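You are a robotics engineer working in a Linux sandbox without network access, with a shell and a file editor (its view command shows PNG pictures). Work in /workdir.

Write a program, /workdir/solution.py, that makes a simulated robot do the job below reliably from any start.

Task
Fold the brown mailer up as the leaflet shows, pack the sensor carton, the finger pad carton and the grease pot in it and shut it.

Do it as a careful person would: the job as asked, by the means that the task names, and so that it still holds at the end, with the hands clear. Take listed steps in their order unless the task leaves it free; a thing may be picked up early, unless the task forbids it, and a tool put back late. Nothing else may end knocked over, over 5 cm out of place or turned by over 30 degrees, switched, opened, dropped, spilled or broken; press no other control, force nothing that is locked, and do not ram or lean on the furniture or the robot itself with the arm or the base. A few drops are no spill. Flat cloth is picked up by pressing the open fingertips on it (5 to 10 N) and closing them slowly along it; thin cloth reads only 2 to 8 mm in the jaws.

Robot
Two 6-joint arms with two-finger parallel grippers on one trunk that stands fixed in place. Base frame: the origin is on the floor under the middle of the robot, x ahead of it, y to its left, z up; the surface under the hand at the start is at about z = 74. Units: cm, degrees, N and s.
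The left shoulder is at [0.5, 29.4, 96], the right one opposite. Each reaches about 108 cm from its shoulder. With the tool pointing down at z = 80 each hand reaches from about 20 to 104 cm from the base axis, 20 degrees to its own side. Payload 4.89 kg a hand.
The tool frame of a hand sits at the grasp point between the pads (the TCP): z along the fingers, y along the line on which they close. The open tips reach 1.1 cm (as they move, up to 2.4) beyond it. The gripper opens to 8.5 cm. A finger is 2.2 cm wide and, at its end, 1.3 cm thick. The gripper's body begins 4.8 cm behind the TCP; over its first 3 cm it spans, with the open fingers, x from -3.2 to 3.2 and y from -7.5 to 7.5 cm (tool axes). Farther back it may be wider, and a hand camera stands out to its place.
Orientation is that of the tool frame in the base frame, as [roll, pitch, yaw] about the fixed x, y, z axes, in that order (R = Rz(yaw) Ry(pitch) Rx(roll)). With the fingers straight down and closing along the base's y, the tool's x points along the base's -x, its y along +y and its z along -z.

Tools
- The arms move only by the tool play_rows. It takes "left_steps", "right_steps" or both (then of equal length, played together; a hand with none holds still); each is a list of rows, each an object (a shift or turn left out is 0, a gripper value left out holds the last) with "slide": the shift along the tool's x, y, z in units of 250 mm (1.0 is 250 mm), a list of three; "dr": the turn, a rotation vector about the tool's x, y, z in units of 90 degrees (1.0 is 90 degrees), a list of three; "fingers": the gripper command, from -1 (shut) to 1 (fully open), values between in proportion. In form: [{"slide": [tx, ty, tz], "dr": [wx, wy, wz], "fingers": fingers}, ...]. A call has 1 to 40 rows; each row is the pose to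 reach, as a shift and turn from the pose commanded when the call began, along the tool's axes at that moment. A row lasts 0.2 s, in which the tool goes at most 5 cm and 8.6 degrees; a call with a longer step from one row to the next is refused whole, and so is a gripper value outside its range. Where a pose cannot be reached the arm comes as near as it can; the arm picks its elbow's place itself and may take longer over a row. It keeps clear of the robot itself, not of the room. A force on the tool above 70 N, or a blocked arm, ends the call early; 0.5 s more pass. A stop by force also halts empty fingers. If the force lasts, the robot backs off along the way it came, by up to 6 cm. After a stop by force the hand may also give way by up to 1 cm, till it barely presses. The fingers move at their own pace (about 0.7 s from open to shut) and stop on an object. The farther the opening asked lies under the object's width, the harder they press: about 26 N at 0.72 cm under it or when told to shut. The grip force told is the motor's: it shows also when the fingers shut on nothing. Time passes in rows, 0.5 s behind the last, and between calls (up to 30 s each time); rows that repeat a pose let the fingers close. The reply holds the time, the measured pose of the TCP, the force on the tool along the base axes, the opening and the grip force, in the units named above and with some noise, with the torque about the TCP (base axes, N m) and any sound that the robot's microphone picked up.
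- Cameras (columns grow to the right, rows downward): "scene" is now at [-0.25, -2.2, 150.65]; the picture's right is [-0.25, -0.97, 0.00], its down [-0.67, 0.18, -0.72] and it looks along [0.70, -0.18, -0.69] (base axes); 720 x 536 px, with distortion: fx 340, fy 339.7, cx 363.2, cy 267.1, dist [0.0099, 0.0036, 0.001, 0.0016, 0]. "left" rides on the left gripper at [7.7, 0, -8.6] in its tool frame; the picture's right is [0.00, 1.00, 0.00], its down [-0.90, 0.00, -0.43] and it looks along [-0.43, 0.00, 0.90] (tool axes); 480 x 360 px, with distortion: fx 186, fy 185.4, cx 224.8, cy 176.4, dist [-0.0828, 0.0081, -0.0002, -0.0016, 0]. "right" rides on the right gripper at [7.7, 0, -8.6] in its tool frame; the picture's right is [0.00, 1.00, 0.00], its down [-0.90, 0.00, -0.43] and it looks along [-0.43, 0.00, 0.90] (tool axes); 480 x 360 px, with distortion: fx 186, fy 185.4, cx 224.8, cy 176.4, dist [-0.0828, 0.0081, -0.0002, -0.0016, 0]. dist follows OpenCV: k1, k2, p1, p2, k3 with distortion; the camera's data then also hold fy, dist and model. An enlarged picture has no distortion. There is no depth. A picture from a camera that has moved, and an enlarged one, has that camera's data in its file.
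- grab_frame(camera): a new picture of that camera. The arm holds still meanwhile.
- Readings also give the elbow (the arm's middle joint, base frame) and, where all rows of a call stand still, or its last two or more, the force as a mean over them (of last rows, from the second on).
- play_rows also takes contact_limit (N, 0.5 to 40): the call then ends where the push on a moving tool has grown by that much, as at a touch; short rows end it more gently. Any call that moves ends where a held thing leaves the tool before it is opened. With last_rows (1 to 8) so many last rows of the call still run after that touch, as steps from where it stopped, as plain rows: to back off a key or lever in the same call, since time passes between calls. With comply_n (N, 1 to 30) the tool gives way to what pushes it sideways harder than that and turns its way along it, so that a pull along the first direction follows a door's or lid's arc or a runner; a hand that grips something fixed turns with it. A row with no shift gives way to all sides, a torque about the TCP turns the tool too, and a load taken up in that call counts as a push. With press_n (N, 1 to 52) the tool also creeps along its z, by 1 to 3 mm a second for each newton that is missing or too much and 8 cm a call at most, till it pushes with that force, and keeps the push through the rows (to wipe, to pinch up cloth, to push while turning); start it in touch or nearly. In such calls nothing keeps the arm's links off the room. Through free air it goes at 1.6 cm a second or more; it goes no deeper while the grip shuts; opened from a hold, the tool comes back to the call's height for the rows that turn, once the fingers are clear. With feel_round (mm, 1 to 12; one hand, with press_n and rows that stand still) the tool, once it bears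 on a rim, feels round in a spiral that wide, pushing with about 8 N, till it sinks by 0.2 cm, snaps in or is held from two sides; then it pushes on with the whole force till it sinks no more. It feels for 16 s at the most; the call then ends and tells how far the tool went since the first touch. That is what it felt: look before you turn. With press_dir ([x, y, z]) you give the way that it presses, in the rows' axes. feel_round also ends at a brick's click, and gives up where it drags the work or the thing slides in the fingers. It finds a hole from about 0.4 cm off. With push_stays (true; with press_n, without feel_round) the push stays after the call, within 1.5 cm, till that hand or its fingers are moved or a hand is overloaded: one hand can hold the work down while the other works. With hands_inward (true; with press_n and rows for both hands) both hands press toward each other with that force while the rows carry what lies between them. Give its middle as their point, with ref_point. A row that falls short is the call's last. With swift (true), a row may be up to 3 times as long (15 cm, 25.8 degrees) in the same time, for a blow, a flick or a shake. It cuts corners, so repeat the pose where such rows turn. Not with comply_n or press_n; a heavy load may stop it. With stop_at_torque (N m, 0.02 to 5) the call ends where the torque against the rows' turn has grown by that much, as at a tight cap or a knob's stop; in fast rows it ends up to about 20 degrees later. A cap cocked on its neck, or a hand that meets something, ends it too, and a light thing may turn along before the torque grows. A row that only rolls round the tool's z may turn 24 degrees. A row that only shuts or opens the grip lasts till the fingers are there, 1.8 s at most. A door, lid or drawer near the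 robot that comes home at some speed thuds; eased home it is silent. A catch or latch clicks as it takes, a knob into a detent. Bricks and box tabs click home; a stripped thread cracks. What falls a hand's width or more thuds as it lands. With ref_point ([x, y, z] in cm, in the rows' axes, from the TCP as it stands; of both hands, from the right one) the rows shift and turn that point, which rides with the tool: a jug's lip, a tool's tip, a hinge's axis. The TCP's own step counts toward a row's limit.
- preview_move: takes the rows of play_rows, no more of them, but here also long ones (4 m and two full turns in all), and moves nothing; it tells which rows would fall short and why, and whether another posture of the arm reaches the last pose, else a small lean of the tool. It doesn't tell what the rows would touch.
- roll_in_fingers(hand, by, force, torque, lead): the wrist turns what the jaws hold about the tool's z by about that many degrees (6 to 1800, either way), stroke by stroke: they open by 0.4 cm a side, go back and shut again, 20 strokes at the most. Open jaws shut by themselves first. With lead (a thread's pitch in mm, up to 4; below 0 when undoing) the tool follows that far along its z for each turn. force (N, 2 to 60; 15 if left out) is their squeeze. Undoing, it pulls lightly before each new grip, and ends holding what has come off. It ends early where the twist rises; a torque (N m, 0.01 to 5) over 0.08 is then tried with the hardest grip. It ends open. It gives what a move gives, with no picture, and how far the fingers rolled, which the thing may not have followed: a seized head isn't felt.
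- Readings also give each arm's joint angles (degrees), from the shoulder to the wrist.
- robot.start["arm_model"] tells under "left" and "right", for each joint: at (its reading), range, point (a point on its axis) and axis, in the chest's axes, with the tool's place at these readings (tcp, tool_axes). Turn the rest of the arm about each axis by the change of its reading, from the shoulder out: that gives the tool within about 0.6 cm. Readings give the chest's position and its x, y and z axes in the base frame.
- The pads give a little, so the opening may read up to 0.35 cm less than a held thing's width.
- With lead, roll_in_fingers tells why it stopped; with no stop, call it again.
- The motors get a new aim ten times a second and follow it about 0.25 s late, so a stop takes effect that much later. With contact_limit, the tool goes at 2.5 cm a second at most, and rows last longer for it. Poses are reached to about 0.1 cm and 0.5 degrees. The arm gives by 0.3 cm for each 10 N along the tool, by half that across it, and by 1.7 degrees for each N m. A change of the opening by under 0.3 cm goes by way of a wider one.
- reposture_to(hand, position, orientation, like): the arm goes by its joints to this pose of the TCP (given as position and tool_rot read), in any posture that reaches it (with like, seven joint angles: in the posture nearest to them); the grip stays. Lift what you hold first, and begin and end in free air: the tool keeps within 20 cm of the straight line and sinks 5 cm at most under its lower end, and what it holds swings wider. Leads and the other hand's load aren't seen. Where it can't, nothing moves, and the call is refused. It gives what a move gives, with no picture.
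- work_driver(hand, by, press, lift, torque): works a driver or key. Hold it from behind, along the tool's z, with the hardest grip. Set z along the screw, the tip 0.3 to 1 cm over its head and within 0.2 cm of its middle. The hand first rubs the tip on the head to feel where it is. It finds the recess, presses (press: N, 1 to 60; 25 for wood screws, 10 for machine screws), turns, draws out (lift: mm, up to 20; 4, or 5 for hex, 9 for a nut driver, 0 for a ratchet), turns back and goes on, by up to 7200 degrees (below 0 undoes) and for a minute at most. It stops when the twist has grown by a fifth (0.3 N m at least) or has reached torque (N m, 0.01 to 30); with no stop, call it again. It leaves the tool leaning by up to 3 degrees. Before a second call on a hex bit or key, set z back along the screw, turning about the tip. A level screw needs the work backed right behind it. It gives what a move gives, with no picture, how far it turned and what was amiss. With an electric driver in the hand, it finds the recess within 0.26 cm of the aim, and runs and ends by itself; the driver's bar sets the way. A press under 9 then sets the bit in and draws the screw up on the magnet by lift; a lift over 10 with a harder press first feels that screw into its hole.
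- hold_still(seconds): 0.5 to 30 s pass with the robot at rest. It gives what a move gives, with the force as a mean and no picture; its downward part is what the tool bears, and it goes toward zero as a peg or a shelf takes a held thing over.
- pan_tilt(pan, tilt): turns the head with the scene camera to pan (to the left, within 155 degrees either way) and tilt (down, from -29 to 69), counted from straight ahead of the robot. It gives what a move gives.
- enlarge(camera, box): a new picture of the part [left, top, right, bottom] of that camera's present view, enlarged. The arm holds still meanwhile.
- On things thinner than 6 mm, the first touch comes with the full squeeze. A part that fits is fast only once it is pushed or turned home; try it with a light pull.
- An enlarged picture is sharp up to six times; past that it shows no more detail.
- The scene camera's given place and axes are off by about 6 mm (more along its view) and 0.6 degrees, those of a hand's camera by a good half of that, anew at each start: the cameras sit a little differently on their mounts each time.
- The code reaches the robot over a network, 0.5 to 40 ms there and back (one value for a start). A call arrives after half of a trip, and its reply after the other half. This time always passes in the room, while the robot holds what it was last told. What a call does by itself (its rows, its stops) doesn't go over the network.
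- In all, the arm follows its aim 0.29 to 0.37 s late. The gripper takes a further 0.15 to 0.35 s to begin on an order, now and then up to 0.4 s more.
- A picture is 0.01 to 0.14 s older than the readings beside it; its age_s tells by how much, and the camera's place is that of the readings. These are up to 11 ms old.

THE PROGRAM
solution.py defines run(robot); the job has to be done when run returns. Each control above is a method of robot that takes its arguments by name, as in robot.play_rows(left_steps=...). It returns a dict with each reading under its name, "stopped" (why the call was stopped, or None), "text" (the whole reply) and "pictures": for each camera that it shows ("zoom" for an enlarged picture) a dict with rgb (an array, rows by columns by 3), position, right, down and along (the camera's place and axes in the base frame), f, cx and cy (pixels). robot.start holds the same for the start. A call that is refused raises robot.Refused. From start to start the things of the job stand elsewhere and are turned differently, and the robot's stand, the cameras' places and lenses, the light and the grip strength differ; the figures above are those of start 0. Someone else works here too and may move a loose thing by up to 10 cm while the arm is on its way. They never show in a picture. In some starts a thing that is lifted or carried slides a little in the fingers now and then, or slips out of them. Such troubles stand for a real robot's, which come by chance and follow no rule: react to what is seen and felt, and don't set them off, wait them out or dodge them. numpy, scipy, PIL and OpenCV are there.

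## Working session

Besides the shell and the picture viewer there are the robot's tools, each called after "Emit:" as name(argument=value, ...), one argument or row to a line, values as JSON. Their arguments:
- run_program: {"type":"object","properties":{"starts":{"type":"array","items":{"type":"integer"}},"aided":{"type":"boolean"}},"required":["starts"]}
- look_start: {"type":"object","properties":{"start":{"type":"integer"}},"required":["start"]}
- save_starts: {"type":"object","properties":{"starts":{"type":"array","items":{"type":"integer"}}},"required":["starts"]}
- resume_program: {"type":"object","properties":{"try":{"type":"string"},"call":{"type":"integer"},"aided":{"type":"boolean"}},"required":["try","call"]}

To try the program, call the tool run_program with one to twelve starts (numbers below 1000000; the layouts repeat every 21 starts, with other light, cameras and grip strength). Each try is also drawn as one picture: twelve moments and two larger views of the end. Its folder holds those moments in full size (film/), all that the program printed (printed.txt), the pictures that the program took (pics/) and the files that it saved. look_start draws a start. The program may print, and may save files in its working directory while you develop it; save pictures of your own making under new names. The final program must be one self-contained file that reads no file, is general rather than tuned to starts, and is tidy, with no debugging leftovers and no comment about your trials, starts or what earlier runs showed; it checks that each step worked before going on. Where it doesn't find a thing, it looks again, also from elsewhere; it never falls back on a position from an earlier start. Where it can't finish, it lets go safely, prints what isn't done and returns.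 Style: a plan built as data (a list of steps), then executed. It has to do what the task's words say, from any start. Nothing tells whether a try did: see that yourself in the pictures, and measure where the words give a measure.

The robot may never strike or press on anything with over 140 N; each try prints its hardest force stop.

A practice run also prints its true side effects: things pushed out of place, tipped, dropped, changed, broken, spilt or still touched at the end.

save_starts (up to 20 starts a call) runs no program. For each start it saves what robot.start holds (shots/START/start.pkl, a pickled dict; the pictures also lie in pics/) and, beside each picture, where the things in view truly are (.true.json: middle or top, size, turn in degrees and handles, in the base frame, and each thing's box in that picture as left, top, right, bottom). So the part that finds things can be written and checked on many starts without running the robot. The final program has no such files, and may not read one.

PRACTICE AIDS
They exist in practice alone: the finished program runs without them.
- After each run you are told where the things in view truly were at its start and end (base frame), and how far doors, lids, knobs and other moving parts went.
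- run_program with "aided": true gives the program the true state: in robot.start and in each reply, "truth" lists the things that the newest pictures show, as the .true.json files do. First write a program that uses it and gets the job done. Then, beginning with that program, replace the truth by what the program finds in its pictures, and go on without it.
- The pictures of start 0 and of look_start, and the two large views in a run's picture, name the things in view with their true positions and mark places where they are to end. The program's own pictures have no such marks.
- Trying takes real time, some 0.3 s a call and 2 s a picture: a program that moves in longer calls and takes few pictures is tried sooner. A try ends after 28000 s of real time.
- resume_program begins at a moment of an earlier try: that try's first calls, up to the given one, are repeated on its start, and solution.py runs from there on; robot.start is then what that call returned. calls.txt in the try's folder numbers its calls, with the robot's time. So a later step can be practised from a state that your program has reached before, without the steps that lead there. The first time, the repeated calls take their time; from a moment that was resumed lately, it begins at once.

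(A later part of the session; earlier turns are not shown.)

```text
truly, at the start (base frame, cm): brown mailer middle [60.6, 52.3, 74.1], turned 95.0 degrees; sensor carton middle [54.8, 79.3, 75.1], turned 178.0 degrees; brown mailer inside top [60.2, 52.2, 74.2], turned 95.0 degrees; finger pad carton middle [44.0, 76.5, 75.0], turned -173.0 degrees; grease pot middle [56.7, 16.8, 75.2], turned 169.0 degrees; brown mailer right lid wing middle [44.4, 61.2, 74.1], turned to 0.0 degrees (shut 90.0, open 0.0); brown mailer right back ear middle [52.2, 62.7, 74.1], turned to 0.0 degrees (shut 90.0, open 0.0); brown mailer tuck flap middle [38.1, 50.5, 74.1], turned to -0.0 degrees (shut 90.0, open 0.0); brown mailer lid middle [45.4, 51.0, 74.1], turned to -0.0 degrees (shut 90.0, open 0.0); brown mailer right inner wall middle [59.3, 69.5, 74.1], turned to -0.0 degrees (shut 90.0, open 0.0); brown mailer right wall top middle [59.5, 66.8, 74.1], turned to -0.0 degrees (shut 90.0, open 0.0); brown mailer right outer wall middle [59.7, 63.9, 74.1], turned to -0.0 degrees (shut 90.0, open 0.0); brown mailer back wall middle [53.0, 51.7, 74.1], turned to -0.0 degrees (shut 90.0, open 0.0); brown mailer left inner wall middle [62.0, 35.0, 74.1], turned to -0.0 degrees (shut 90.0, open 0.0); brown mailer left lid wing middle [46.1, 40.9, 74.1], turned to 0.0 degrees (shut 90.0, open 0.0); brown mailer left wall top middle [61.8, 37.8, 74.1], turned to -0.0 degrees (shut 90.0, open 0.0)
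truly, at the end (base frame, cm): brown mailer middle [43.2, 29.0, 74.1], turned -97.0 degrees; sensor carton middle [43.0, 23.5, 75.3], turned 83.0 degrees; brown mailer inside top [43.6, 29.0, 74.2], turned -97.0 degrees; finger pad carton middle [44.5, 34.2, 75.2], turned 83.0 degrees; grease pot middle [46.0, 27.1, 75.4], turned -148.0 degrees; brown mailer right wall top middle [42.2, 20.2, 79.3], turned to 90.6 degrees (shut 90.0, open 0.0); brown mailer tuck flap middle [55.3, 27.6, 88.4], turned to 62.9 degrees (shut 90.0, open 0.0); brown mailer right front ear middle [39.1, 20.6, 76.7], turned to 89.5 degrees (shut 90.0, open 0.0); brown mailer lid middle [52.4, 27.9, 82.7], turned to -40.0 degrees (shut 90.0, open 0.0); brown mailer right outer wall middle [42.1, 20.0, 76.7], turned to 89.8 degrees (shut 90.0, open 0.0); brown mailer right inner wall middle [42.2, 20.5, 76.8], turned to 88.6 degrees (shut 90.0, open 0.0); brown mailer left lid wing middle [52.1, 36.2, 84.2], turned to 90.9 degrees (shut 90.0, open 0.0); brown mailer right back ear middle [45.3, 19.9, 76.8], turned to 90.2 degrees (shut 90.0, open 0.0); brown mailer back wall middle [48.5, 28.4, 76.7], turned to 83.8 degrees (shut 90.0, open 0.0); brown mailer front wall middle [38.0, 29.6, 76.7], turned to 86.6 degrees (shut 90.0, open 0.0); brown mailer right lid wing middle [50.2, 19.8, 84.2], turned to 87.8 degrees (shut 90.0, open 0.0)
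truly, parts that move: brown mailer right lid wing turns from 90 (shut) to 0 (open) degrees: 0 at the start, -1 to 148.5 on the way, 87.8 at the end; brown mailer right back ear turns from 90 (shut) to 0 (open) degrees: 0 at the start, -73.6 to 154.7 on the way, 90.2 at the end; brown mailer tuck flap turns from 90 (shut) to 0 (open) degrees: -0 at the start, -2.1 to 138.3 on the way, 62.9 at the end; brown mailer lid turns from 90 (shut) to 0 (open) degrees: -0 at the start, -73.3 to 8.2 on the way, -40 at the end; brown mailer right inner wall turns from 90 (shut) to 0 (open) degrees: -0 at the start, -38.4 to 105.6 on the way, 88.6 at the end; brown mailer right wall top turns from 90 (shut) to 0 (open) degrees: -0 at the start, -0 to 106.7 on the way, 90.6 at the end; brown mailer right outer wall turns from 90 (shut) to 0 (open) degrees: -0 at the start, -0.3 to 90.4 on the way, 89.8 at the end; brown mailer back wall turns from 90 (shut) to 0 (open) degrees: -0 at the start, -0 to 161.7 on the way, 83.8 at the end
Trying to fold the lid's wings and tuck flap: the arms cannot take that way.
Trying to fold the lid's wings and tuck flap: the arms cannot take that way.
Trying to fold the lid's wings and tuck flap: the arms cannot take that way.
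Trying to fold the lid's wings and tuck flap: the arms cannot take that way.
Not done: fold the lid's wings and tuck flap; shut the lid; square the front wall
The hands could not go all the way back: the arms cannot take that way.

start 516: the program ran to its end; ended at 1165 s after 471 calls; force stops 1, the hardest at 70 N; side effects: none; picture: runs/067_start516/film.png
truly, at the start (base frame, cm): brown mailer middle [64.6, 37.9, 74.1], turned -114.0 degrees; sensor carton middle [54.9, 72.5, 75.1], turned 137.0 degrees; brown mailer inside top [65.0, 37.7, 74.2], turned -114.0 degrees; finger pad carton middle [81.7, 70.7, 75.0], turned -57.0 degrees; grease pot middle [69.2, 6.8, 75.2], turned -130.0 degrees; brown mailer right inner wall middle [57.5, 22.1, 74.1], turned to -0.0 degrees (shut 90.0, open 0.0); brown mailer right wall top middle [58.6, 24.7, 74.1], turned to -0.0 degrees (shut 90.0, open 0.0); brown mailer right outer wall middle [59.8, 27.2, 74.1], turned to -0.0 degrees (shut 90.0, open 0.0); brown mailer right front ear middle [53.2, 30.9, 74.1], turned to -0.0 degrees (shut 90.0, open 0.0); brown mailer front wall middle [57.6, 41.1, 74.1], turned to 0.0 degrees (shut 90.0, open 0.0); brown mailer right back ear middle [66.9, 24.7, 74.1], turned to 0.0 degrees (shut 90.0, open 0.0); brown mailer left front ear middle [62.3, 51.1, 74.1], turned to -0.0 degrees (shut 90.0, open 0.0); brown mailer right lid wing middle [74.5, 22.3, 74.1], turned to 0.0 degrees (shut 90.0, open 0.0); brown mailer left outer wall middle [69.4, 48.5, 74.1], turned to -0.0 degrees (shut 90.0, open 0.0); brown mailer left wall top middle [70.6, 51.1, 74.1], turned to -0.0 degrees (shut 90.0, open 0.0); brown mailer left inner wall middle [71.7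, 53.6, 74.1], turned to -0.0 degrees (shut 90.0, open 0.0)
truly, at the end (base frame, cm): brown mailer middle [60.1, 25.1, 74.1], turned -74.0 degrees; brown mailer left wall top middle [57.6, 33.6, 79.3], turned to 90.9 degrees (shut 90.0, open 0.0); brown mailer left outer wall middle [57.6, 33.9, 76.7], turned to 89.5 degrees (shut 90.0, open 0.0); brown mailer left lid wing middle [57.7, 33.1, 77.2], turned to 88.8 degrees (shut 90.0, open 0.0); brown mailer left inner wall middle [57.7, 33.4, 76.8], turned to 88.3 degrees (shut 90.0, open 0.0); brown mailer lid middle [60.1, 25.1, 79.1], turned to 90.7 degrees (shut 90.0, open 0.0); brown mailer front wall middle [55.1, 23.7, 76.7], turned to 89.0 degrees (shut 90.0, open 0.0); brown mailer tuck flap middle [55.3, 23.8, 76.6], turned to 88.8 degrees (shut 90.0, open 0.0); brown mailer back wall middle [64.9, 26.5, 76.7], turned to 91.5 degrees (shut 90.0, open 0.0); brown mailer right wall top middle [62.5, 16.6, 79.3], turned to 88.9 degrees (shut 90.0, open 0.0)
truly, parts that move: brown mailer right inner wall turns from 90 (shut) to 0 (open) degrees: -0 at the start, -30.3 to 105.8 on the way, 90.3 at the end; brown mailer right wall top turns from 90 (shut) to 0 (open) degrees: -0 at the start, -0 to 99.2 on the way, 88.9 at the end; brown mailer right outer wall turns from 90 (shut) to 0 (open) degrees: -0 at the start, -0.3 to 90.4 on the way, 89.5 at the end; brown mailer right front ear turns from 90 (shut) to 0 (open) degrees: -0 at the start, -60 to 157.8 on the way, 89.4 at the end; brown mailer front wall turns from 90 (shut) to 0 (open) degrees: 0 at the start, 0 to 157.7 on the way, 89 at the end; brown mailer right back ear turns from 90 (shut) to 0 (open) degrees: 0 at the start, -75.3 to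 150.8 on the way, 89.5 at the end; brown mailer left front ear turns from 90 (shut) to 0 (open) degrees: -0 at the start, -60 to 158 on the way, 89.4 at the end; brown mailer right lid wing turns from 90 (shut) to 0 (open) degrees: 0 at the start, 0 to 145 on the way, 88.8 at the end
Trying to lock the left side wall: stopped in row 5 (right hand): the force on the tool passed its limit at 70 N (the readings are from after the stop); the commanded pose is now the measured one.
The mailer is folded, packed and shut.

start 517: the program ran to its end; ended at 1194 s after 498 calls; force stops 0; side effects: none; picture: runs/067_start517/film.png
truly, at the start (base frame, cm): brown mailer middle [77.7, -16.5, 74.1], turned 70.0 degrees; sensor carton middle [84.3, 7.9, 75.1], turned -88.0 degrees; brown mailer inside top [77.4, -16.4, 74.2], turned 70.0 degrees; finger pad carton middle [96.0, 10.7, 75.0], turned 144.0 degrees; grease pot middle [51.8, -25.1, 75.2], turned -15.0 degrees; brown mailer left inner wall middle [71.9, -32.8, 74.1], turned to -0.0 degrees (shut 90.0, open 0.0); brown mailer left wall top middle [72.8, -30.2, 74.1], turned to -0.0 degrees (shut 90.0, open 0.0); brown mailer left outer wall middle [73.8, -27.5, 74.1], turned to -0.0 degrees (shut 90.0, open 0.0); brown mailer left back ear middle [66.9, -24.3, 74.1], turned to 0.0 degrees (shut 90.0, open 0.0); brown mailer left front ear middle [81.1, -29.4, 74.1], turned to -0.0 degrees (shut 90.0, open 0.0); brown mailer left lid wing middle [59.8, -20.8, 74.1], turned to 0.0 degrees (shut 90.0, open 0.0); brown mailer right lid wing middle [66.7, -1.7, 74.1], turned to 0.0 degrees (shut 90.0, open 0.0); masking tape middle [78.0, -66.2, 75.2], turned -135.0 degrees; brown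 mailer right back ear middle [74.4, -3.5, 74.1], turned to 0.0 degrees (shut 90.0, open 0.0); brown mailer back wall middle [70.5, -13.9, 74.1], turned to -0.0 degrees (shut 90.0, open 0.0); brown mailer tuck flap middle [56.5, -8.8, 74.1], turned to -0.0 degrees (shut 90.0, open 0.0)
truly, at the end (base frame, cm): brown mailer middle [61.7, -17.5, 74.1], turned -101.0 degrees; brown mailer right wall top middle [60.1, -26.2, 79.3], turned to 92.1 degrees (shut 90.0, open 0.0); brown mailer right outer wall middle [60.0, -26.5, 76.7], turned to 89.5 degrees (shut 90.0, open 0.0); brown mailer right lid wing middle [60.1, -25.6, 77.2], turned to 89.9 degrees (shut 90.0, open 0.0); brown mailer right inner wall middle [60.1, -25.9, 76.8], turned to 87.1 degrees (shut 90.0, open 0.0); shallow arm cover middle [70.0, 62.9, 76.3], turned -135.0 degrees; brown mailer lid middle [61.7, -17.5, 79.1], turned to 90.6 degrees (shut 90.0, open 0.0); brown mailer front wall middle [56.6, -16.6, 76.7], turned to 89.0 degrees (shut 90.0, open 0.0); brown mailer tuck flap middle [56.8, -16.6, 76.6], turned to 88.9 degrees (shut 90.0, open 0.0); masking tape middle [78.0, -66.2, 75.2], turned -135.0 degrees
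truly, parts that move: brown mailer left inner wall turns from 90 (shut) to 0 (open) degrees: -0 at the start, -66.6 to 116.8 on the way, 90.1 at the end; brown mailer left wall top turns from 90 (shut) to 0 (open) degrees: -0 at the start, -0 to 129 on the way, 89.1 at the end; brown mailer left outer wall turns from 90 (shut) to 0 (open) degrees: -0 at the start, -0.2 to 91 on the way, 89.5 at the end; brown mailer left back ear turns from 90 (shut) to 0 (open) degrees: 0 at the start, -27.7 to 151.9 on the way, 89.5 at the end; brown mailer left front ear turns from 90 (shut) to 0 (open) degrees: -0 at the start, -57.5 to 151.8 on the way, 89.4 at the end; brown mailer left lid wing turns from 90 (shut) to 0 (open) degrees: 0 at the start, 0 to 145.6 on the way, 88.8 at the end; brown mailer right lid wing turns from 90 (shut) to 0 (open) degrees: 0 at the start, 0 to 151.9 on the way, 89.9 at the end; brown mailer right back ear turns from 90 (shut) to 0 (open) degrees: 0 at the start, -12.8 to 151.1 on the way, 89.5 at the end
The mailer is folded, packed and shut.

start 518: the program ran to its end; ended at 1177 s after 475 calls; force stops 0; side effects: none; picture: runs/067_start518/film.png
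truly, at the start (base frame, cm): brown mailer middle [50.6, 44.7, 74.1], turned -107.0 degrees; sensor carton middle [64.1, 62.1, 75.1], turned 71.0 degrees; brown mailer inside top [50.9, 44.6, 74.2], turned -107.0 degrees; finger pad carton middle [40.8, 73.7, 75.0], turned 44.0 degrees; grease pot middle [60.9, 19.1, 75.2], turned 0.0 degrees; brown mailer front wall middle [43.2, 47.0, 74.1], turned to 0.0 degrees (shut 90.0, open 0.0); brown mailer right front ear middle [40.1, 36.4, 74.1], turned to -0.0 degrees (shut 90.0, open 0.0); brown mailer left front ear middle [46.6, 57.5, 74.1], turned to -0.0 degrees (shut 90.0, open 0.0); brown mailer right outer wall middle [47.1, 33.5, 74.1], turned to -0.0 degrees (shut 90.0, open 0.0); brown mailer right wall top middle [46.3, 30.8, 74.1], turned to -0.0 degrees (shut 90.0, open 0.0); brown mailer right inner wall middle [45.5, 28.2, 74.1], turned to -0.0 degrees (shut 90.0, open 0.0); brown mailer left outer wall middle [54.0, 55.9, 74.1], turned to 0.0 degrees (shut 90.0, open 0.0); brown mailer back wall middle [57.9, 42.5, 74.1], turned to 0.0 degrees (shut 90.0, open 0.0); brown mailer right back ear middle [54.5, 32.0, 74.1], turned to 0.0 degrees (shut 90.0, open 0.0); brown mailer left wall top middle [54.8, 58.6, 74.1], turned to -0.0 degrees (shut 90.0, open 0.0); brown mailer left inner wall middle [55.6, 61.3, 74.1], turned to -0.0 degrees (shut 90.0, open 0.0)
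truly, at the end (base frame, cm): brown mailer middle [46.2, 29.3, 74.1], turned -71.0 degrees; brown mailer left wall top middle [43.3, 37.7, 79.3], turned to 89.2 degrees (shut 90.0, open 0.0); brown mailer left lid wing middle [43.4, 37.1, 77.2], turned to 90.3 degrees (shut 90.0, open 0.0); brown mailer left outer wall middle [43.2, 37.9, 76.7], turned to 89.5 degrees (shut 90.0, open 0.0); brown mailer left inner wall middle [43.4, 37.4, 76.8], turned to 90.0 degrees (shut 90.0, open 0.0); brown mailer lid middle [46.1, 29.3, 79.1], turned to 90.8 degrees (shut 90.0, open 0.0); brown mailer back wall middle [50.9, 30.9, 76.7], turned to 91.5 degrees (shut 90.0, open 0.0); brown mailer tuck flap middle [41.5, 27.7, 76.6], turned to 88.8 degrees (shut 90.0, open 0.0); brown mailer front wall middle [41.3, 27.6, 76.7], turned to 89.0 degrees (shut 90.0, open 0.0); brown mailer right wall top middle [49.0, 20.9, 79.3], turned to 89.0 degrees (shut 90.0, open 0.0); brown mailer right lid wing middle [48.7, 21.4, 77.2], turned to 88.8 degrees (shut 90.0, open 0.0); brown mailer right inner wall middle [48.9, 21.2, 76.8], turned to 90.2 degrees (shut 90.0, open 0.0); brown mailer right outer wall middle [49.1, 20.7, 76.7], turned to 89.5 degrees (shut 90.0, open 0.0); brown mailer right front ear middle [46.2, 20.0, 76.6], turned to 89.4 degrees (shut 90.0, open 0.0); mailer leaflet middle [84.5, 36.3, 87.3], turned -99.0 degrees
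truly, parts that move: brown mailer front wall turns from 90 (shut) to 0 (open) degrees: 0 at the start, 0 to 158.4 on the way, 89 at the end; brown mailer right front ear turns from 90 (shut) to 0 (open) degrees: -0 at the start, -62.7 to 156.1 on the way, 89.4 at the end; brown mailer left front ear turns from 90 (shut) to 0 (open) degrees: -0 at the start, -62.7 to 159.5 on the way, 89.4 at the end; brown mailer right outer wall turns from 90 (shut) to 0 (open) degrees: -0 at the start, -0.3 to 90.3 on the way, 89.5 at the end; brown mailer right wall top turns from 90 (shut) to 0 (open) degrees: -0 at the start, -0 to 124.1 on the way, 89 at the end; brown mailer right inner wall turns from 90 (shut) to 0 (open) degrees: -0 at the start, -61.9 to 105.6 on the way, 90.2 at the end; brown mailer left outer wall turns from 90 (shut) to 0 (open) degrees: 0 at the start, -0.3 to 89.9 on the way, 89.5 at the end; brown mailer back wall turns from 90 (shut) to 0 (open) degrees: 0 at the start, 0 to 160.2 on the way, 91.5 at the end
The mailer is folded, packed and shut.

start 519: the program ran to its end; ended at 1256 s after 492 calls; force stops 0; side effects: none; picture: runs/067_start519/film.png
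truly, at the start (base frame, cm): brown mailer middle [82.4, -3.2, 74.1], turned 74.0 degrees; sensor carton middle [99.5, 22.4, 75.1], turned 119.0 degrees; brown mailer inside top [82.0, -3.1, 74.2], turned 74.0 degrees; finger pad carton middle [106.9, 17.7, 75.0], turned 13.0 degrees; grease pot middle [58.2, -19.6, 75.2], turned -6.0 degrees; brown mailer left lid wing middle [64.7, -8.7, 74.1], turned to 0.0 degrees (shut 90.0, open 0.0); brown mailer left back ear middle [72.1, -11.7, 74.1], turned to 0.0 degrees (shut 90.0, open 0.0); brown mailer left inner wall middle [77.6, -19.8, 74.1], turned to -0.0 degrees (shut 90.0, open 0.0); brown mailer left wall top middle [78.4, -17.2, 74.1], turned to -0.0 degrees (shut 90.0, open 0.0); brown mailer left outer wall middle [79.2, -14.4, 74.1], turned to -0.0 degrees (shut 90.0, open 0.0); brown mailer lid middle [67.7, 1.0, 74.1], turned to -0.0 degrees (shut 90.0, open 0.0); brown mailer tuck flap middle [60.7, 3.0, 74.1], turned to -0.0 degrees (shut 90.0, open 0.0); brown mailer back wall middle [75.0, -1.1, 74.1], turned to -0.0 degrees (shut 90.0, open 0.0); brown mailer right lid wing middle [70.3, 10.8, 74.1], turned to 0.0 degrees (shut 90.0, open 0.0); brown mailer left front ear middle [86.6, -15.9, 74.1], turned to -0.0 degrees (shut 90.0, open 0.0); brown mailer front wall middle [89.7, -5.3, 74.1], turned to 0.0 degrees (shut 90.0, open 0.0)
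truly, at the end (base frame, cm): brown mailer middle [62.3, -18.9, 74.1], turned -102.0 degrees; brown mailer right wall top middle [60.5, -27.6, 79.3], turned to 88.7 degrees (shut 90.0, open 0.0); brown mailer right outer wall middle [60.4, -27.8, 76.7], turned to 89.5 degrees (shut 90.0, open 0.0); brown mailer right lid wing middle [60.5, -27.0, 77.2], turned to 88.8 degrees (shut 90.0, open 0.0); brown mailer right inner wall middle [60.5, -27.3, 76.8], turned to 90.5 degrees (shut 90.0, open 0.0); brown mailer lid middle [62.3, -18.9, 79.1], turned to 90.7 degrees (shut 90.0, open 0.0); brown mailer front wall middle [57.3, -17.8, 76.7], turned to 89.0 degrees (shut 90.0, open 0.0); brown mailer tuck flap middle [57.5, -17.9, 76.6], turned to 88.9 degrees (shut 90.0, open 0.0)
truly, parts that move: brown mailer left lid wing turns from 90 (shut) to 0 (open) degrees: 0 at the start, 0 to 151.2 on the way, 89.4 at the end; brown mailer left back ear turns from 90 (shut) to 0 (open) degrees: 0 at the start, -65.1 to 152.5 on the way, 89.5 at the end; brown mailer left inner wall turns from 90 (shut) to 0 (open) degrees: -0 at the start, -41 to 98.6 on the way, 90.4 at the end; brown mailer left wall top turns from 90 (shut) to 0 (open) degrees: -0 at the start, -0 to 107.4 on the way, 88.8 at the end; brown mailer left outer wall turns from 90 (shut) to 0 (open) degrees: -0 at the start, -0.3 to 90.3 on the way, 89.5 at the end; brown mailer lid turns from 90 (shut) to 0 (open) degrees: -0 at the start, -70.5 to 90.9 on the way, 90.7 at the end; brown mailer tuck flap turns from 90 (shut) to 0 (open) degrees: -0 at the start, -1.8 to 139.6 on the way, 88.9 at the end; brown mailer back wall turns from 90 (shut) to 0 (open) degrees: -0 at the start, -0 to 159.1 on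 the way, 91.5 at the end
The finger pad carton has slipped from the fingers.
The mailer is folded, packed and shut.

start 520: the program ran to its end; ended at 1165 s after 469 calls; force stops 0; side effects: none; picture: runs/067_start520/film.png
truly, at the start (base frame, cm): brown mailer middle [78.5, -18.5, 74.1], turned 18.0 degrees; sensor carton middle [105.7, 16.0, 75.1], turned 149.0 degrees; brown mailer inside top [78.4, -18.1, 74.2], turned 18.0 degrees; finger pad carton middle [89.1, 15.7, 75.0], turned -123.0 degrees; grease pot middle [57.0, -17.7, 75.2], turned -55.0 degrees; brown mailer tuck flap middle [71.4, 2.9, 74.1], turned to -0.0 degrees (shut 90.0, open 0.0); brown mailer left front ear middle [70.4, -29.1, 74.1], turned to -0.0 degrees (shut 90.0, open 0.0); brown mailer lid middle [73.7, -4.0, 74.1], turned to -0.0 degrees (shut 90.0, open 0.0); brown mailer left inner wall middle [62.1, -23.9, 74.1], turned to -0.0 degrees (shut 90.0, open 0.0); brown mailer left wall top middle [64.7, -23.0, 74.1], turned to -0.0 degrees (shut 90.0, open 0.0); brown mailer left outer wall middle [67.4, -22.2, 74.1], turned to -0.0 degrees (shut 90.0, open 0.0); brown mailer right lid wing middle [83.3, -0.6, 74.1], turned to 0.0 degrees (shut 90.0, open 0.0); brown mailer left lid wing middle [64.0, -7.0, 74.1], turned to 0.0 degrees (shut 90.0, open 0.0); brown mailer front wall middle [80.9, -25.7, 74.1], turned to 0.0 degrees (shut 90.0, open 0.0); brown mailer left back ear middle [65.6, -14.8, 74.1], turned to 0.0 degrees (shut 90.0, open 0.0); brown mailer back wall middle [76.1, -11.1, 74.1], turned to -0.0 degrees (shut 90.0, open 0.0)
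truly, at the end (base frame, cm): brown mailer middle [53.1, -25.0, 74.1], turned -103.0 degrees; brown mailer right wall top middle [51.1, -33.6, 79.3], turned to 89.2 degrees (shut 90.0, open 0.0); brown mailer right outer wall middle [51.0, -33.8, 76.7], turned to 89.5 degrees (shut 90.0, open 0.0); brown mailer right lid wing middle [51.1, -32.9, 77.2], turned to 91.5 degrees (shut 90.0, open 0.0); brown mailer right inner wall middle [51.1, -33.3, 76.8], turned to 90.0 degrees (shut 90.0, open 0.0); brown mailer lid middle [53.1, -24.9, 79.1], turned to 90.7 degrees (shut 90.0, open 0.0); brown mailer back wall middle [58.0, -26.1, 76.7], turned to 91.5 degrees (shut 90.0, open 0.0); brown mailer front wall middle [48.1, -23.8, 76.7], turned to 89.0 degrees (shut 90.0, open 0.0); brown mailer tuck flap middle [48.3, -23.8, 76.6], turned to 88.8 degrees (shut 90.0, open 0.0); shallow arm cover middle [73.5, 66.5, 76.3], turned -135.0 degrees; brown mailer left wall top middle [55.1, -16.3, 79.3], turned to 92.0 degrees (shut 90.0, open 0.0); brown mailer left lid wing middle [54.9, -16.9, 77.2], turned to 88.8 degrees (shut 90.0, open 0.0); brown mailer left inner wall middle [55.1, -16.6, 76.8], turned to 87.2 degrees (shut 90.0, open 0.0); brown mailer left outer wall middle [55.2, -16.1, 76.7], turned to 89.5 degrees (shut 90.0, open 0.0); brown mailer left front ear middle [52.3, -15.6, 76.6], turned to 89.4 degrees (shut 90.0, open 0.0)
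truly, parts that move: brown mailer tuck flap turns from 90 (shut) to 0 (open) degrees: -0 at the start, -2.2 to 139.3 on the way, 88.8 at the end; brown mailer left front ear turns from 90 (shut) to 0 (open) degrees: -0 at the start, -56.2 to 154.3 on the way, 89.4 at the end; brown mailer lid turns from 90 (shut) to 0 (open) degrees: -0 at the start, -72.6 to 90.9 on the way, 90.7 at the end; brown mailer left inner wall turns from 90 (shut) to 0 (open) degrees: -0 at the start, -35.3 to 106 on the way, 87.2 at the end; brown mailer left wall top turns from 90 (shut) to 0 (open) degrees: -0 at the start, -0 to 100.7 on the way, 92 at the end; brown mailer left outer wall turns from 90 (shut) to 0 (open) degrees: -0 at the start, -0.3 to 89.9 on the way, 89.5 at the end; brown mailer right lid wing turns from 90 (shut) to 0 (open) degrees: 0 at the start, 0 to 154.4 on the way, 91.5 at the end; brown mailer left lid wing turns from 90 (shut) to 0 (open) degrees: 0 at the start, 0 to 146.8 on the way, 88.8 at the end
The mailer is folded, packed and shut.

start 521: the program ran to its end; ended at 1133 s after 462 calls; force stops 1, the hardest at 70 N; side effects: none; picture: runs/067_start521/film.png
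truly, at the start (base frame, cm): brown mailer middle [49.6, 45.9, 74.1], turned 27.0 degrees; sensor carton middle [47.1, 81.9, 75.1], turned -106.0 degrees; brown mailer inside top [49.5, 46.3, 74.2], turned 27.0 degrees; finger pad carton middle [60.7, 73.9, 75.0], turned 139.0 degrees; grease pot middle [40.0, 24.4, 75.2], turned -58.0 degrees; brown mailer left lid wing middle [33.6, 55.1, 74.1], turned to 0.0 degrees (shut 90.0, open 0.0); brown mailer lid middle [42.8, 59.6, 74.1], turned to -0.0 degrees (shut 90.0, open 0.0); brown mailer left back ear middle [36.4, 47.7, 74.1], turned to 0.0 degrees (shut 90.0, open 0.0); brown mailer back wall middle [46.2, 52.8, 74.1], turned to -0.0 degrees (shut 90.0, open 0.0); brown mailer tuck flap middle [39.5, 66.1, 74.1], turned to -0.0 degrees (shut 90.0, open 0.0); brown mailer left outer wall middle [39.2, 40.7, 74.1], turned to -0.0 degrees (shut 90.0, open 0.0); brown mailer left wall top middle [36.7, 39.4, 74.1], turned to -0.0 degrees (shut 90.0, open 0.0); brown mailer right lid wing middle [51.8, 64.3, 74.1], turned to 0.0 degrees (shut 90.0, open 0.0); brown mailer left inner wall middle [34.2, 38.1, 74.1], turned to -0.0 degrees (shut 90.0, open 0.0); brown mailer right back ear middle [56.1, 57.6, 74.1], turned to 0.0 degrees (shut 90.0, open 0.0); brown mailer left front ear middle [43.2, 34.2, 74.1], turned to -0.0 degrees (shut 90.0, open 0.0)
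truly, at the end (base frame, cm): brown mailer middle [49.9, 28.3, 74.1], turned -75.0 degrees; sensor carton middle [51.5, 23.2, 75.3], turned -76.0 degrees; grease pot middle [50.1, 28.5, 75.4], turned -19.0 degrees; brown mailer left wall top middle [47.6, 36.9, 79.3], turned to 93.8 degrees (shut 90.0, open 0.0); brown mailer left lid wing middle [47.7, 36.3, 77.2], turned to 88.8 degrees (shut 90.0, open 0.0); brown mailer left outer wall middle [47.6, 37.1, 76.7], turned to 89.5 degrees (shut 90.0, open 0.0); brown mailer left inner wall middle [47.7, 36.6, 76.7], turned to 85.4 degrees (shut 90.0, open 0.0); brown mailer left front ear middle [44.8, 36.1, 76.6], turned to 89.4 degrees (shut 90.0, open 0.0); brown mailer lid middle [49.9, 28.3, 79.1], turned to 90.7 degrees (shut 90.0, open 0.0); brown mailer back wall middle [54.8, 29.6, 76.7], turned to 91.5 degrees (shut 90.0, open 0.0); brown mailer tuck flap middle [45.2, 27.0, 76.6], turned to 88.8 degrees (shut 90.0, open 0.0); brown mailer front wall middle [45.0, 27.0, 76.7], turned to 89.0 degrees (shut 90.0, open 0.0); brown mailer right wall top middle [52.2, 19.7, 79.3], turned to 89.3 degrees (shut 90.0, open 0.0); brown mailer right lid wing middle [52.0, 20.3, 77.2], turned to 89.5 degrees (shut 90.0, open 0.0); brown mailer right inner wall middle [52.2, 20.0, 76.8], turned to 89.9 degrees (shut 90.0, open 0.0); brown mailer right outer wall middle [52.3, 19.5, 76.7], turned to 89.5 degrees (shut 90.0, open 0.0)
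truly, parts that move: brown mailer left lid wing turns from 90 (shut) to 0 (open) degrees: 0 at the start, 0 to 149.4 on the way, 88.8 at the end; brown mailer lid turns from 90 (shut) to 0 (open) degrees: -0 at the start, -71.7 to 90.9 on the way, 90.7 at the end; brown mailer left back ear turns from 90 (shut) to 0 (open) degrees: 0 at the start, -40.5 to 154.6 on the way, 89.5 at the end; brown mailer back wall turns from 90 (shut) to 0 (open) degrees: -0 at the start, -0 to 161.2 on the way, 91.5 at the end; brown mailer tuck flap turns from 90 (shut) to 0 (open) degrees: -0 at the start, -2.9 to 139.1 on the way, 88.8 at the end; brown mailer left outer wall turns from 90 (shut) to 0 (open) degrees: -0 at the start, -0.3 to 90 on the way, 89.5 at the end; brown mailer left wall top turns from 90 (shut) to 0 (open) degrees: -0 at the start, -0 to 103.3 on the way, 93.8 at the end; brown mailer right lid wing turns from 90 (shut) to 0 (open) degrees: 0 at the start, 0 to 151 on the way, 89.5 at the end
Trying to raise the front wall: stopped in row 3 (left hand): the force on the tool passed its limit at 70 N (the readings are from after the stop); the commanded pose is now the measured one.
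The mailer is folded, packed and shut.

start 522: the program ran to its end; ended at 1153 s after 470 calls; force stops 0; side effects: none; picture: runs/067_start522/film.png
truly, at the start (base frame, cm): brown mailer middle [83.6, -2.5, 74.1], turned 146.0 degrees; sensor carton middle [93.1, 18.9, 75.1], turned -34.0 degrees; brown mailer inside top [83.3, -2.8, 74.2], turned 146.0 degrees; finger pad carton middle [103.2, 8.5, 75.0], turned 62.0 degrees; grease pot middle [68.8, -31.4, 75.2], turned -62.0 degrees; brown mailer right inner wall middle [69.2, 7.1, 74.1], turned to -0.0 degrees (shut 90.0, open 0.0); brown mailer right wall top middle [71.5, 5.6, 74.1], turned to -0.0 degrees (shut 90.0, open 0.0); brown mailer right front ear middle [78.6, 9.9, 74.1], turned to -0.0 degrees (shut 90.0, open 0.0); brown mailer right outer wall middle [73.9, 4.0, 74.1], turned to -0.0 degrees (shut 90.0, open 0.0); brown mailer right back ear middle [70.2, -2.6, 74.1], turned to 0.0 degrees (shut 90.0, open 0.0); brown mailer tuck flap middle [71.0, -21.2, 74.1], turned to -0.0 degrees (shut 90.0, open 0.0); brown mailer right lid wing middle [66.5, -9.7, 74.1], turned to 0.0 degrees (shut 90.0, open 0.0); brown mailer front wall middle [87.8, 3.8, 74.1], turned to 0.0 degrees (shut 90.0, open 0.0); brown mailer lid middle [75.0, -15.2, 74.1], turned to -0.0 degrees (shut 90.0, open 0.0); brown mailer back wall middle [79.3, -8.9, 74.1], turned to -0.0 degrees (shut 90.0, open 0.0); brown mailer left lid wing middle [83.4, -21.0, 74.1], turned to 0.0 degrees (shut 90.0, open 0.0)
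truly, at the end (base frame, cm): brown mailer middle [63.2, -21.9, 74.1], turned -107.0 degrees; brown mailer right wall top middle [60.7, -30.4, 79.3], turned to 93.4 degrees (shut 90.0, open 0.0); brown mailer right outer wall middle [60.6, -30.6, 76.7], turned to 89.5 degrees (shut 90.0, open 0.0); brown mailer right lid wing middle [60.8, -29.8, 77.2], turned to 88.8 degrees (shut 90.0, open 0.0); brown mailer right inner wall middle [60.8, -30.1, 76.7], turned to 85.8 degrees (shut 90.0, open 0.0); brown mailer lid middle [63.2, -21.9, 79.1], turned to 90.7 degrees (shut 90.0, open 0.0); brown mailer front wall middle [58.3, -20.4, 76.7], turned to 89.0 degrees (shut 90.0, open 0.0); brown mailer tuck flap middle [58.5, -20.5, 76.6], turned to 88.8 degrees (shut 90.0, open 0.0); brown mailer back wall middle [68.1, -23.3, 76.7], turned to 91.5 degrees (shut 90.0, open 0.0); shallow arm cover middle [77.1, 62.9, 76.3], turned -135.0 degrees
truly, parts that move: brown mailer right inner wall turns from 90 (shut) to 0 (open) degrees: -0 at the start, -47.9 to 102.3 on the way, 85.8 at the end; brown mailer right wall top turns from 90 (shut) to 0 (open) degrees: -0 at the start, -0 to 114 on the way, 93.4 at the end; brown mailer right front ear turns from 90 (shut) to 0 (open) degrees: -0 at the start, -60.6 to 156.1 on the way, 89.4 at the end; brown mailer right outer wall turns from 90 (shut) to 0 (open) degrees: -0 at the start, -0.3 to 89.8 on the way, 89.5 at the end; brown mailer right back ear turns from 90 (shut) to 0 (open) degrees: 0 at the start, -40.7 to 153.8 on the way, 89.5 at the end; brown mailer tuck flap turns from 90 (shut) to 0 (open) degrees: -0 at the start, -2.9 to 138.6 on the way, 88.8 at the end; brown mailer right lid wing turns from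 90 (shut) to 0 (open) degrees: 0 at the start, 0 to 149.1 on the way, 88.8 at the end; brown mailer front wall turns from 90 (shut) to 0 (open) degrees: 0 at the start, 0 to 157.8 on the way, 89 at the end
The mailer is folded, packed and shut.

start 523: the program ran to its end; ended at 1138 s after 452 calls; force stops 0; side effects: none; picture: runs/067_start523/film.png
truly, at the start (base frame, cm): brown mailer middle [71.7, -23.9, 74.1], turned 14.0 degrees; sensor carton middle [81.5, 5.7, 75.1], turned -17.0 degrees; brown mailer inside top [71.6, -23.5, 74.2], turned 14.0 degrees; finger pad carton middle [100.4, 8.3, 75.0], turned -123.0 degrees; grease pot middle [50.5, -30.8, 75.2], turned -150.0 degrees; brown mailer left inner wall middle [54.9, -28.0, 74.1], turned to -0.0 degrees (shut 90.0, open 0.0); brown mailer left wall top middle [57.6, -27.3, 74.1], turned to -0.0 degrees (shut 90.0, open 0.0); brown mailer left outer wall middle [60.4, -26.7, 74.1], turned to -0.0 degrees (shut 90.0, open 0.0); brown mailer left front ear middle [62.8, -33.8, 74.1], turned to -0.0 degrees (shut 90.0, open 0.0); brown mailer left back ear middle [59.2, -19.2, 74.1], turned to 0.0 degrees (shut 90.0, open 0.0); brown mailer left lid wing middle [58.2, -11.3, 74.1], turned to 0.0 degrees (shut 90.0, open 0.0); brown mailer front wall middle [73.5, -31.4, 74.1], turned to 0.0 degrees (shut 90.0, open 0.0); brown mailer back wall middle [69.9, -16.4, 74.1], turned to -0.0 degrees (shut 90.0, open 0.0); brown mailer tuck flap middle [66.4, -2.0, 74.1], turned to -0.0 degrees (shut 90.0, open 0.0); brown mailer lid middle [68.1, -9.1, 74.1], turned to -0.0 degrees (shut 90.0, open 0.0); brown mailer right front ear middle [84.2, -28.7, 74.1], turned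 to -0.0 degrees (shut 90.0, open 0.0)
truly, at the end (base frame, cm): brown mailer middle [62.9, -21.1, 74.1], turned -102.0 degrees; brown mailer right wall top middle [61.0, -29.8, 79.3], turned to 93.1 degrees (shut 90.0, open 0.0); brown mailer right outer wall middle [61.0, -30.0, 76.7], turned to 89.5 degrees (shut 90.0, open 0.0); brown mailer right lid wing middle [61.1, -29.2, 77.2], turned to 88.8 degrees (shut 90.0, open 0.0); brown mailer right inner wall middle [61.1, -29.5, 76.7], turned to 86.1 degrees (shut 90.0, open 0.0); brown mailer lid middle [62.9, -21.1, 79.1], turned to 90.8 degrees (shut 90.0, open 0.0); brown mailer front wall middle [57.9, -20.0, 76.7], turned to 89.0 degrees (shut 90.0, open 0.0); brown mailer tuck flap middle [58.1, -20.1, 76.6], turned to 88.8 degrees (shut 90.0, open 0.0); shallow arm cover middle [73.5, 66.5, 76.3], turned -135.0 degrees; brown mailer back wall middle [67.9, -22.2, 76.7], turned to 91.5 degrees (shut 90.0, open 0.0)
truly, parts that move: brown mailer left inner wall turns from 90 (shut) to 0 (open) degrees: -0 at the start, -37.1 to 100.1 on the way, 87.9 at the end; brown mailer left wall top turns from 90 (shut) to 0 (open) degrees: -0 at the start, -0 to 105 on the way, 91.3 at the end; brown mailer left outer wall turns from 90 (shut) to 0 (open) degrees: -0 at the start, -0.2 to 90.1 on the way, 89.5 at the end; brown mailer left front ear turns from 90 (shut) to 0 (open) degrees: -0 at the start, -65.6 to 161.3 on the way, 89.4 at the end; brown mailer left back ear turns from 90 (shut) to 0 (open) degrees: 0 at the start, -71.3 to 151.9 on the way, 89.5 at the end; brown mailer left lid wing turns from 90 (shut) to 0 (open) degrees: 0 at the start, 0 to 149.3 on the way, 88.8 at the end; brown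 mailer front wall turns from 90 (shut) to 0 (open) degrees: 0 at the start, 0 to 159.3 on the way, 89 at the end; brown mailer back wall turns from 90 (shut) to 0 (open) degrees: -0 at the start, -0 to 160.9 on the way, 91.5 at the end
The mailer is folded, packed and shut.
```

View /workdir/runs/067_start515/film.png

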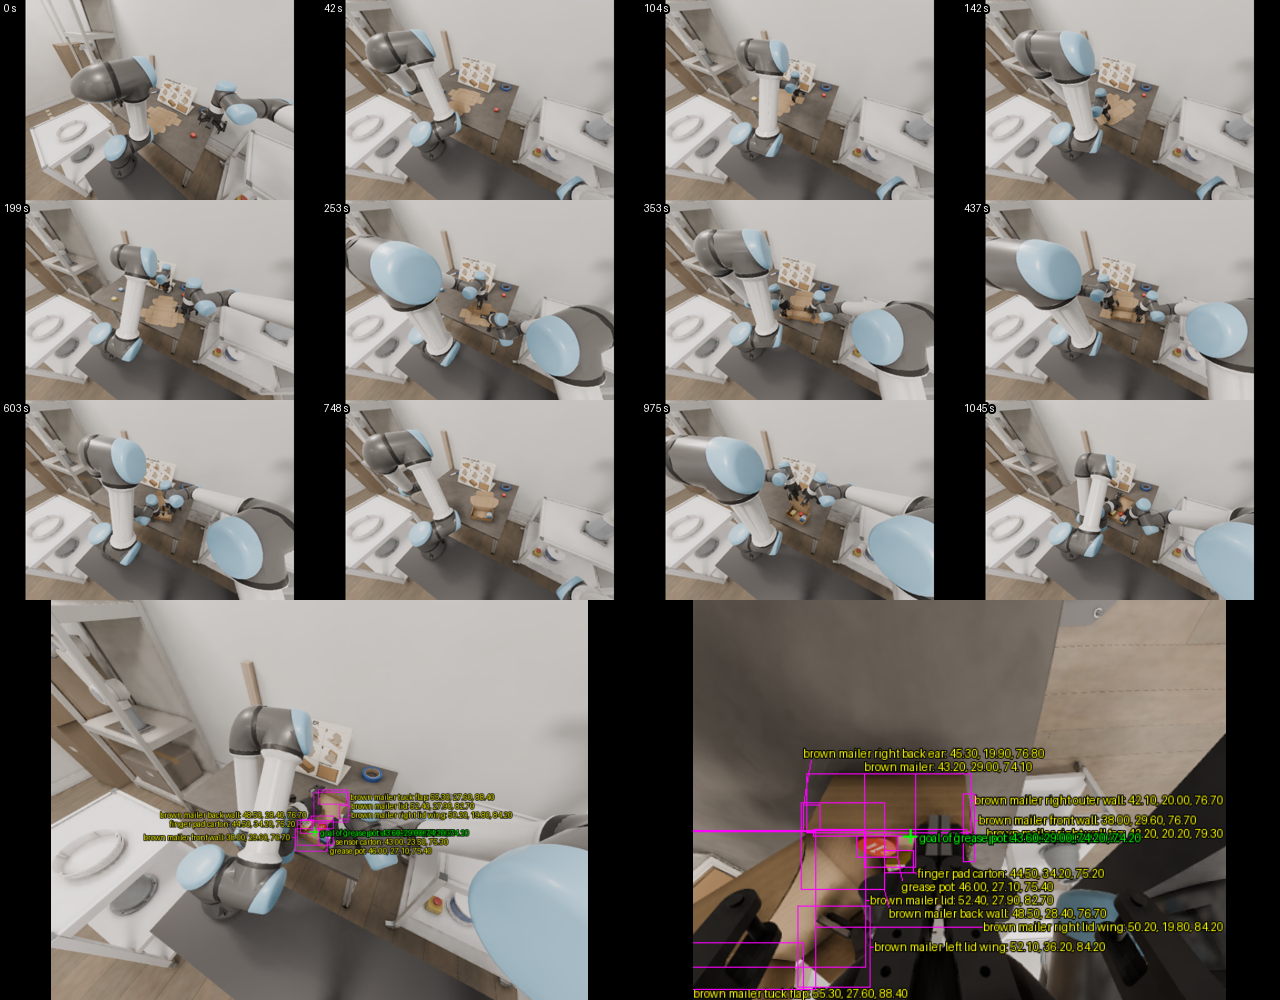

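```bash
cd /workdir && cat src/d_rig.py
```

```text
# ------------------------------------------------------------------------------------------------------------ moving

def stepped(start, poses, speed=4.5, spin=8.):
    """The rows from a start through the poses, with at most speed cm and spin degrees from one to the next."""
    rows = []
    for pose in poses:
        count = max(np.linalg.norm(pose.p - start.p) / speed, np.linalg.norm(rotation_between(start.R, pose.R)) / spin)
        count = max(1, math.ceil(count - 1e-6))
        rows += [start.toward(pose, (k + 1) / count) for k in range(count)]
        start = pose
    return rows


def within_reach(side, pose, room=1.):
    """A pose drawn in toward the arm's base, or pushed out from it, as far as the arm demands."""
    inward = unit((arm_base(side) - pose.p) * (1, 1, 0))
    for _ in range(3):
        arm = posture(side, pose)
        pose = pose.shifted(inward * 1.1 * (max(0., 1. - arm.spare) - max(0., room - arm.room)))
    return pose


def lifted(side, pose, height):
    return within_reach(side, pose.raised(height))


def crossing(side, start, goal):
    """The waypoints from one pose to another that keep the wrist off the body and its roll inside its range."""
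    middle = start.toward(goal, .5)
    unwound = middle._replace(R=attitude(arm_base(side) - middle.p))
    ways = [[goal]] + [[within_reach(side, via, 6.), goal] for via in (middle, unwound)]
    return next((way for way in ways if reachable(side, stepped(start, way), 0.)), ways[-1])


class Rig:
    """The robot's two arms and its cameras, in the base frame."""

    def __init__(self, robot):
        self.robot, self.reading = robot, robot.start
        self.aims = {side: self.pose(side) for side in NAMES}
        self.lenses = dict(robot.start['pictures'])
        self.lens_poses = dict(self.aims)
        self.mounts = {camera: np.zeros(6) for camera in self.lenses}
        self.clicked = False

    def pose(self, side):
        name = NAMES[side]
        R = Rotation.from_euler('xyz', self.reading[f'{name}_tool_rot'], degrees=True).as_matrix()
        return Pose(np.array(self.reading[f'{name}_position'], float), R, min(self.reading[f'{name}_opening'], 8.5))

    def force(self, side):
        return np.array(self.reading[f'{NAMES[side]}_wrist_force'], float)

    def call(self, tool, **arguments):
        try:
            reply = getattr(self.robot, tool)(**arguments)
        except self.robot.Refused as refusal:
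            raise Trouble(f'{tool} was refused: {refusal}') from refusal
        if 'left_position' in reply:
            self.reading = reply
        self.clicked |= 'click' in reply['text']
        noted(self, tool, reply)  #D
        return reply

    def sync(self, side):
        """Takes the hand's measured pose as the one that the next rows start from."""
        self.aims[side] = self.pose(side)._replace(opening=self.aims[side].opening)

    def is_safe(self, paths):
        """Whether the arms can follow the paths without meeting each other."""
        poses = dict(self.aims)
        for k in range(max(map(len, paths.values()))):
            poses.update({side: path[k] for side, path in paths.items() if k < len(path)})
            if gap(*(arm_balls(side, pose) for side, pose in poses.items())) < -.8:
                return False
        return all(reachable(side, path, 0.) for side, path in paths.items())

    def row(self, side, pose, with_fingers):
        aim = self.aims[side]
        row = {'slide': ((pose.p - aim.p) @ aim.R / 25).tolist(), 'dr': (rotation_between(aim.R, pose.R) / 90).tolist()}
        return dict(row, fingers=float(np.clip(pose.opening / 4.25 - 1, -1, 1))) if with_fingers else row

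    def play(self, paths, carrying=False, **options):
        """Plays each hand's rows; gives the reason if they were stopped.

        What slides between the fingers stops a call as a lost load does, so the rows go on unless a load is gone.
        """
        if not self.is_safe(paths):
            unsafe(self, paths)  #D
            raise Trouble('the arms cannot take that way')
        resumed = 0
        while any(paths.values()):
            length = min(max(map(len, paths.values())), 40)
            batch = {side: (path + [(path or [self.aims[side]])[-1]] * length)[:length] for side, path in paths.items()}
            steps = {f'{NAMES[side]}_steps': [self.row(side, pose, not options) for pose in rows]
                     for side, rows in batch.items()}
            reply = self.call('play_rows', **steps, **options)
            stopped = reply['stopped'] or ('a pose was out of reach' if 'out of reach' in reply['text'] else None)
            for side, rows in batch.items():
                self.aims[side] = rows[-1]
                if stopped or 'press_n' in options:
                    self.sync(side)
            slid = re.search(r'row (\d+).*left the tool', stopped or '')
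            if stopped and (not slid or resumed > 5 or carrying and not all(map(self.has_load, paths))):
                return stopped
            paths = {side: path[int(slid[1]) - 1 if slid else length:] for side, path in paths.items()}
            if slid:
                paths = {side: stepped(self.aims[side], path[:1], 1.5) + path[1:] for side, path in paths.items()}
                resumed += 1
        return None

    def move(self, side, poses, speed=4.5, spin=8., hold=0, **options):
        rows = stepped(self.aims[side], poses, speed, spin)
        return self.play({side: rows + rows[-1:] * hold}, **options)

    def route(self, side, goal, height):
        """The three legs of a way that goes up to a height, across, and down to a goal."""
        start = self.aims[side]
        up, over = lifted(side, start, height), lifted(side, goal, height)
        return stepped(start, [up]), stepped(up, crossing(side, up, over)), stepped(over, [goal], 3.5) + [goal] * 2

    def travel(self, goals, height):
        """Takes hands through free air to their goals: together if they can, else in turn."""
        legs = {side: self.route(side, goal, height) for side, goal in goals.items()}
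        lengths = np.max([list(map(len, route)) for route in legs.values()], 0)
        paths = {side: [row for leg, length in zip(route, lengths) for row in leg + leg[-1:] * (length - len(leg))]
                 for side, route in legs.items()}
        if len(goals) > 1 and not self.is_safe(paths):
            for side in sorted(goals, key=lambda each: not self.is_safe({each: paths[each]})):
                self.travel({side: goals[side]}, height)
        elif stopped := self.play(paths):
            raise Trouble(stopped)
        for side in goals:
            self.sync(side)

    def wait(self, seconds):
        self.call('hold_still', seconds=seconds)

    def touch(self, side, depth=3., force=3.):
        """Lowers a hand till it touches something."""
        if not self.move(side, [self.aims[side].shifted(-UP * depth)], .15, contact_limit=force):
            raise Trouble('there was nothing under the fingers')

    def pressing(self, side, force):
        """The options of a call in which a hand presses straight down."""
        return {'press_n': force, 'press_dir': (-UP @ self.aims[side].R).tolist()}

    def is_pressing(self, side):
        return self.force(side)[2] > 8

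    def is_gripping(self, side):
        return self.reading[f'{NAMES[side]}_finger_force'] > 3 and self.pose(side).opening > .1

    def has_load(self, side):
        return self.pose(side).opening > 1.4

    def press(self, side, force, preload):
        """Leaves a hand that touches the card pressing on it, with no sideways push but the preload."""
        options = dict(self.pressing(side, force), push_stays=True)
        inward = unit((arm_base(side) - self.aims[side].p) * (1, 1, 0))
        self.move(side, [self.aims[side].shifted(inward * .2 * (not self.is_pressing(side)))], .06, hold=4, **options)
        sideways = (self.force(side) - preload) * (1, 1, 0)
        if np.linalg.norm(sideways) > 3:
            self.move(side, [self.aims[side].shifted(sideways / 40)], .06, hold=2, **options)
        if self.force(side)[2] < force / 2:
            raise Trouble('the hand does not hold the mailer down')

    def drag(self, side, shift, force):
        """Lowers a hand onto a thing, drags that along the table, and lifts off again."""
        self.touch(side, 5.5)
        options = self.pressing(side, force)
        self.move(side, [self.aims[side]], hold=3, **options)
        self.move(side, [self.aims[side].shifted(shift)], .4, hold=3, **options)
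        self.let_go(side)

    def let_go(self, side):
        """Lifts a hand that presses on something."""
        self.move(side, [self.aims[side].shifted(UP * 3.6)], .6, hold=2)
        self.sync(side)

    def view(self, camera, picture):
        balls = np.vstack([arm_balls(side, self.pose(side)) for side in NAMES])
        seen(self, camera, picture, balls)  #D
        return View(camera, picture, self.mounts[camera], balls)

    def grab(self, camera):
        self.lenses[camera] = self.call('grab_frame', camera=camera)['pictures'][camera]
        self.lens_poses.update({side: self.pose(side) for side, name in NAMES.items() if name == camera})
        return self.view(camera, self.lenses[camera])

    def face(self, point):
        """Turns the head toward a point and takes a picture."""
        offset = np.subtract(point[:3], self.lenses['scene']['position'])
        self.call('pan_tilt', pan=heading(offset), tilt=min(heading((math.hypot(*offset[:2]), -offset[2])), 69.))
        return self.grab('scene')

    def zoom(self, camera, points):
        """An enlarged picture of the part of a camera's view that holds the points."""
        lens = self.lenses[camera]
        for side, name in NAMES.items():
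            if name == camera:
                then, now = self.lens_poses[side], self.pose(side)
                points = then.p + (points - now.p) @ now.R @ then.R.T
        pixels = View(camera, lens, self.mounts[camera], np.zeros((0, 4))).project(points)
        whole = np.array(lens['rgb'].shape[1::-1])
        half = whole / 2 * np.clip((np.ptp(pixels, axis=0) / whole).max(), 1 / 6, 1)
        centre = np.clip((pixels.min(0) + pixels.max(0)) / 2, half, whole - half)
        box = [int(edge) for edge in (*(centre - half), *(centre + half))]
        return self.view(camera, self.call('enlarge', camera=camera, box=box)['pictures']['zoom'])
```

```bash
cd /workdir && tail -75 runs/067_start515/calls.txt | cut -c1-220; ls runs/067_start515/pics | grep png | tail -30 | tr '\n' ' '
```

```text
343 851.0 s enlarge
344 855.3 s play_rows
345 858.2 s play_rows
346 860.5 s play_rows
347 860.5 s grab_frame
348 862.5 s play_rows
349 863.8 s play_rows
350 868.4 s play_rows
351 869.8 s play_rows
352 871.7 s play_rows
353 873.9 s play_rows
354 875.8 s play_rows
355 875.8 s enlarge
356 878.5 s play_rows
357 882.5 s play_rows
358 885.0 s play_rows
359 885.1 s enlarge
360 889.6 s play_rows
361 892.4 s play_rows
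362 894.6 s play_rows
363 894.7 s grab_frame
364 896.6 s play_rows
365 897.8 s play_rows
366 902.3 s play_rows
367 903.8 s play_rows
368 905.6 s play_rows
369 907.8 s play_rows
370 909.7 s play_rows
371 909.7 s enlarge
372 912.4 s play_rows
373 916.6 s play_rows
374 916.6 s enlarge
375 921.0 s play_rows
376 923.8 s play_rows
377 926.0 s play_rows
378 926.1 s grab_frame
379 930.4 s play_rows
380 932.0 s play_rows
381 935.2 s play_rows
382 938.2 s play_rows
383 940.1 s play_rows
384 942.3 s play_rows
385 944.1 s play_rows
386 946.4 s play_rows
387 947.2 s play_rows
388 951.3 s play_rows
389 956.6 s play_rows
390 965.1 s hold_still
391 968.0 s play_rows
392 973.0 s play_rows
393 975.3 s play_rows
394 977.1 s play_rows
395 979.8 s play_rows
396 980.6 s play_rows
397 984.9 s play_rows
398 990.1 s play_rows
399 998.7 s hold_still
400 1001.6 s play_rows
401 1006.6 s play_rows
402 1008.9 s play_rows
403 1010.9 s play_rows
404 1013.5 s play_rows
405 1015.8 s play_rows
406 1018.8 s play_rows
407 1021.0 s play_rows
408 1021.1 s grab_frame
409 1023.2 s play_rows
410 1024.8 s play_rows
411 1026.8 s play_rows
412 1029.7 s play_rows
413 1036.2 s hold_still
414 1038.3 s play_rows
415 1040.5 s play_rows
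416 1042.6 s play_rows
417 1044.7 s play_rows
304_zoom.png 306_zoom.png 314_zoom.png 316_zoom.png 318_zoom.png 323_left.png 331_zoom.png 336_zoom.png 345_zoom.png 347_zoom.png 349_zoom.png 354_right.png 363_zoom.png 368_zoom.png 377_zoom.png 379_zoom.png 380_zoom.png 382_zoom.png 383_zoom.png 384_zoom.png 385_zoom.png 388_zoom.png 392_left.png 400_zoom.png 405_zoom.png 409_right.png 417_zoom.png 420_zoom.png 425_right.png 456_right.png 
```

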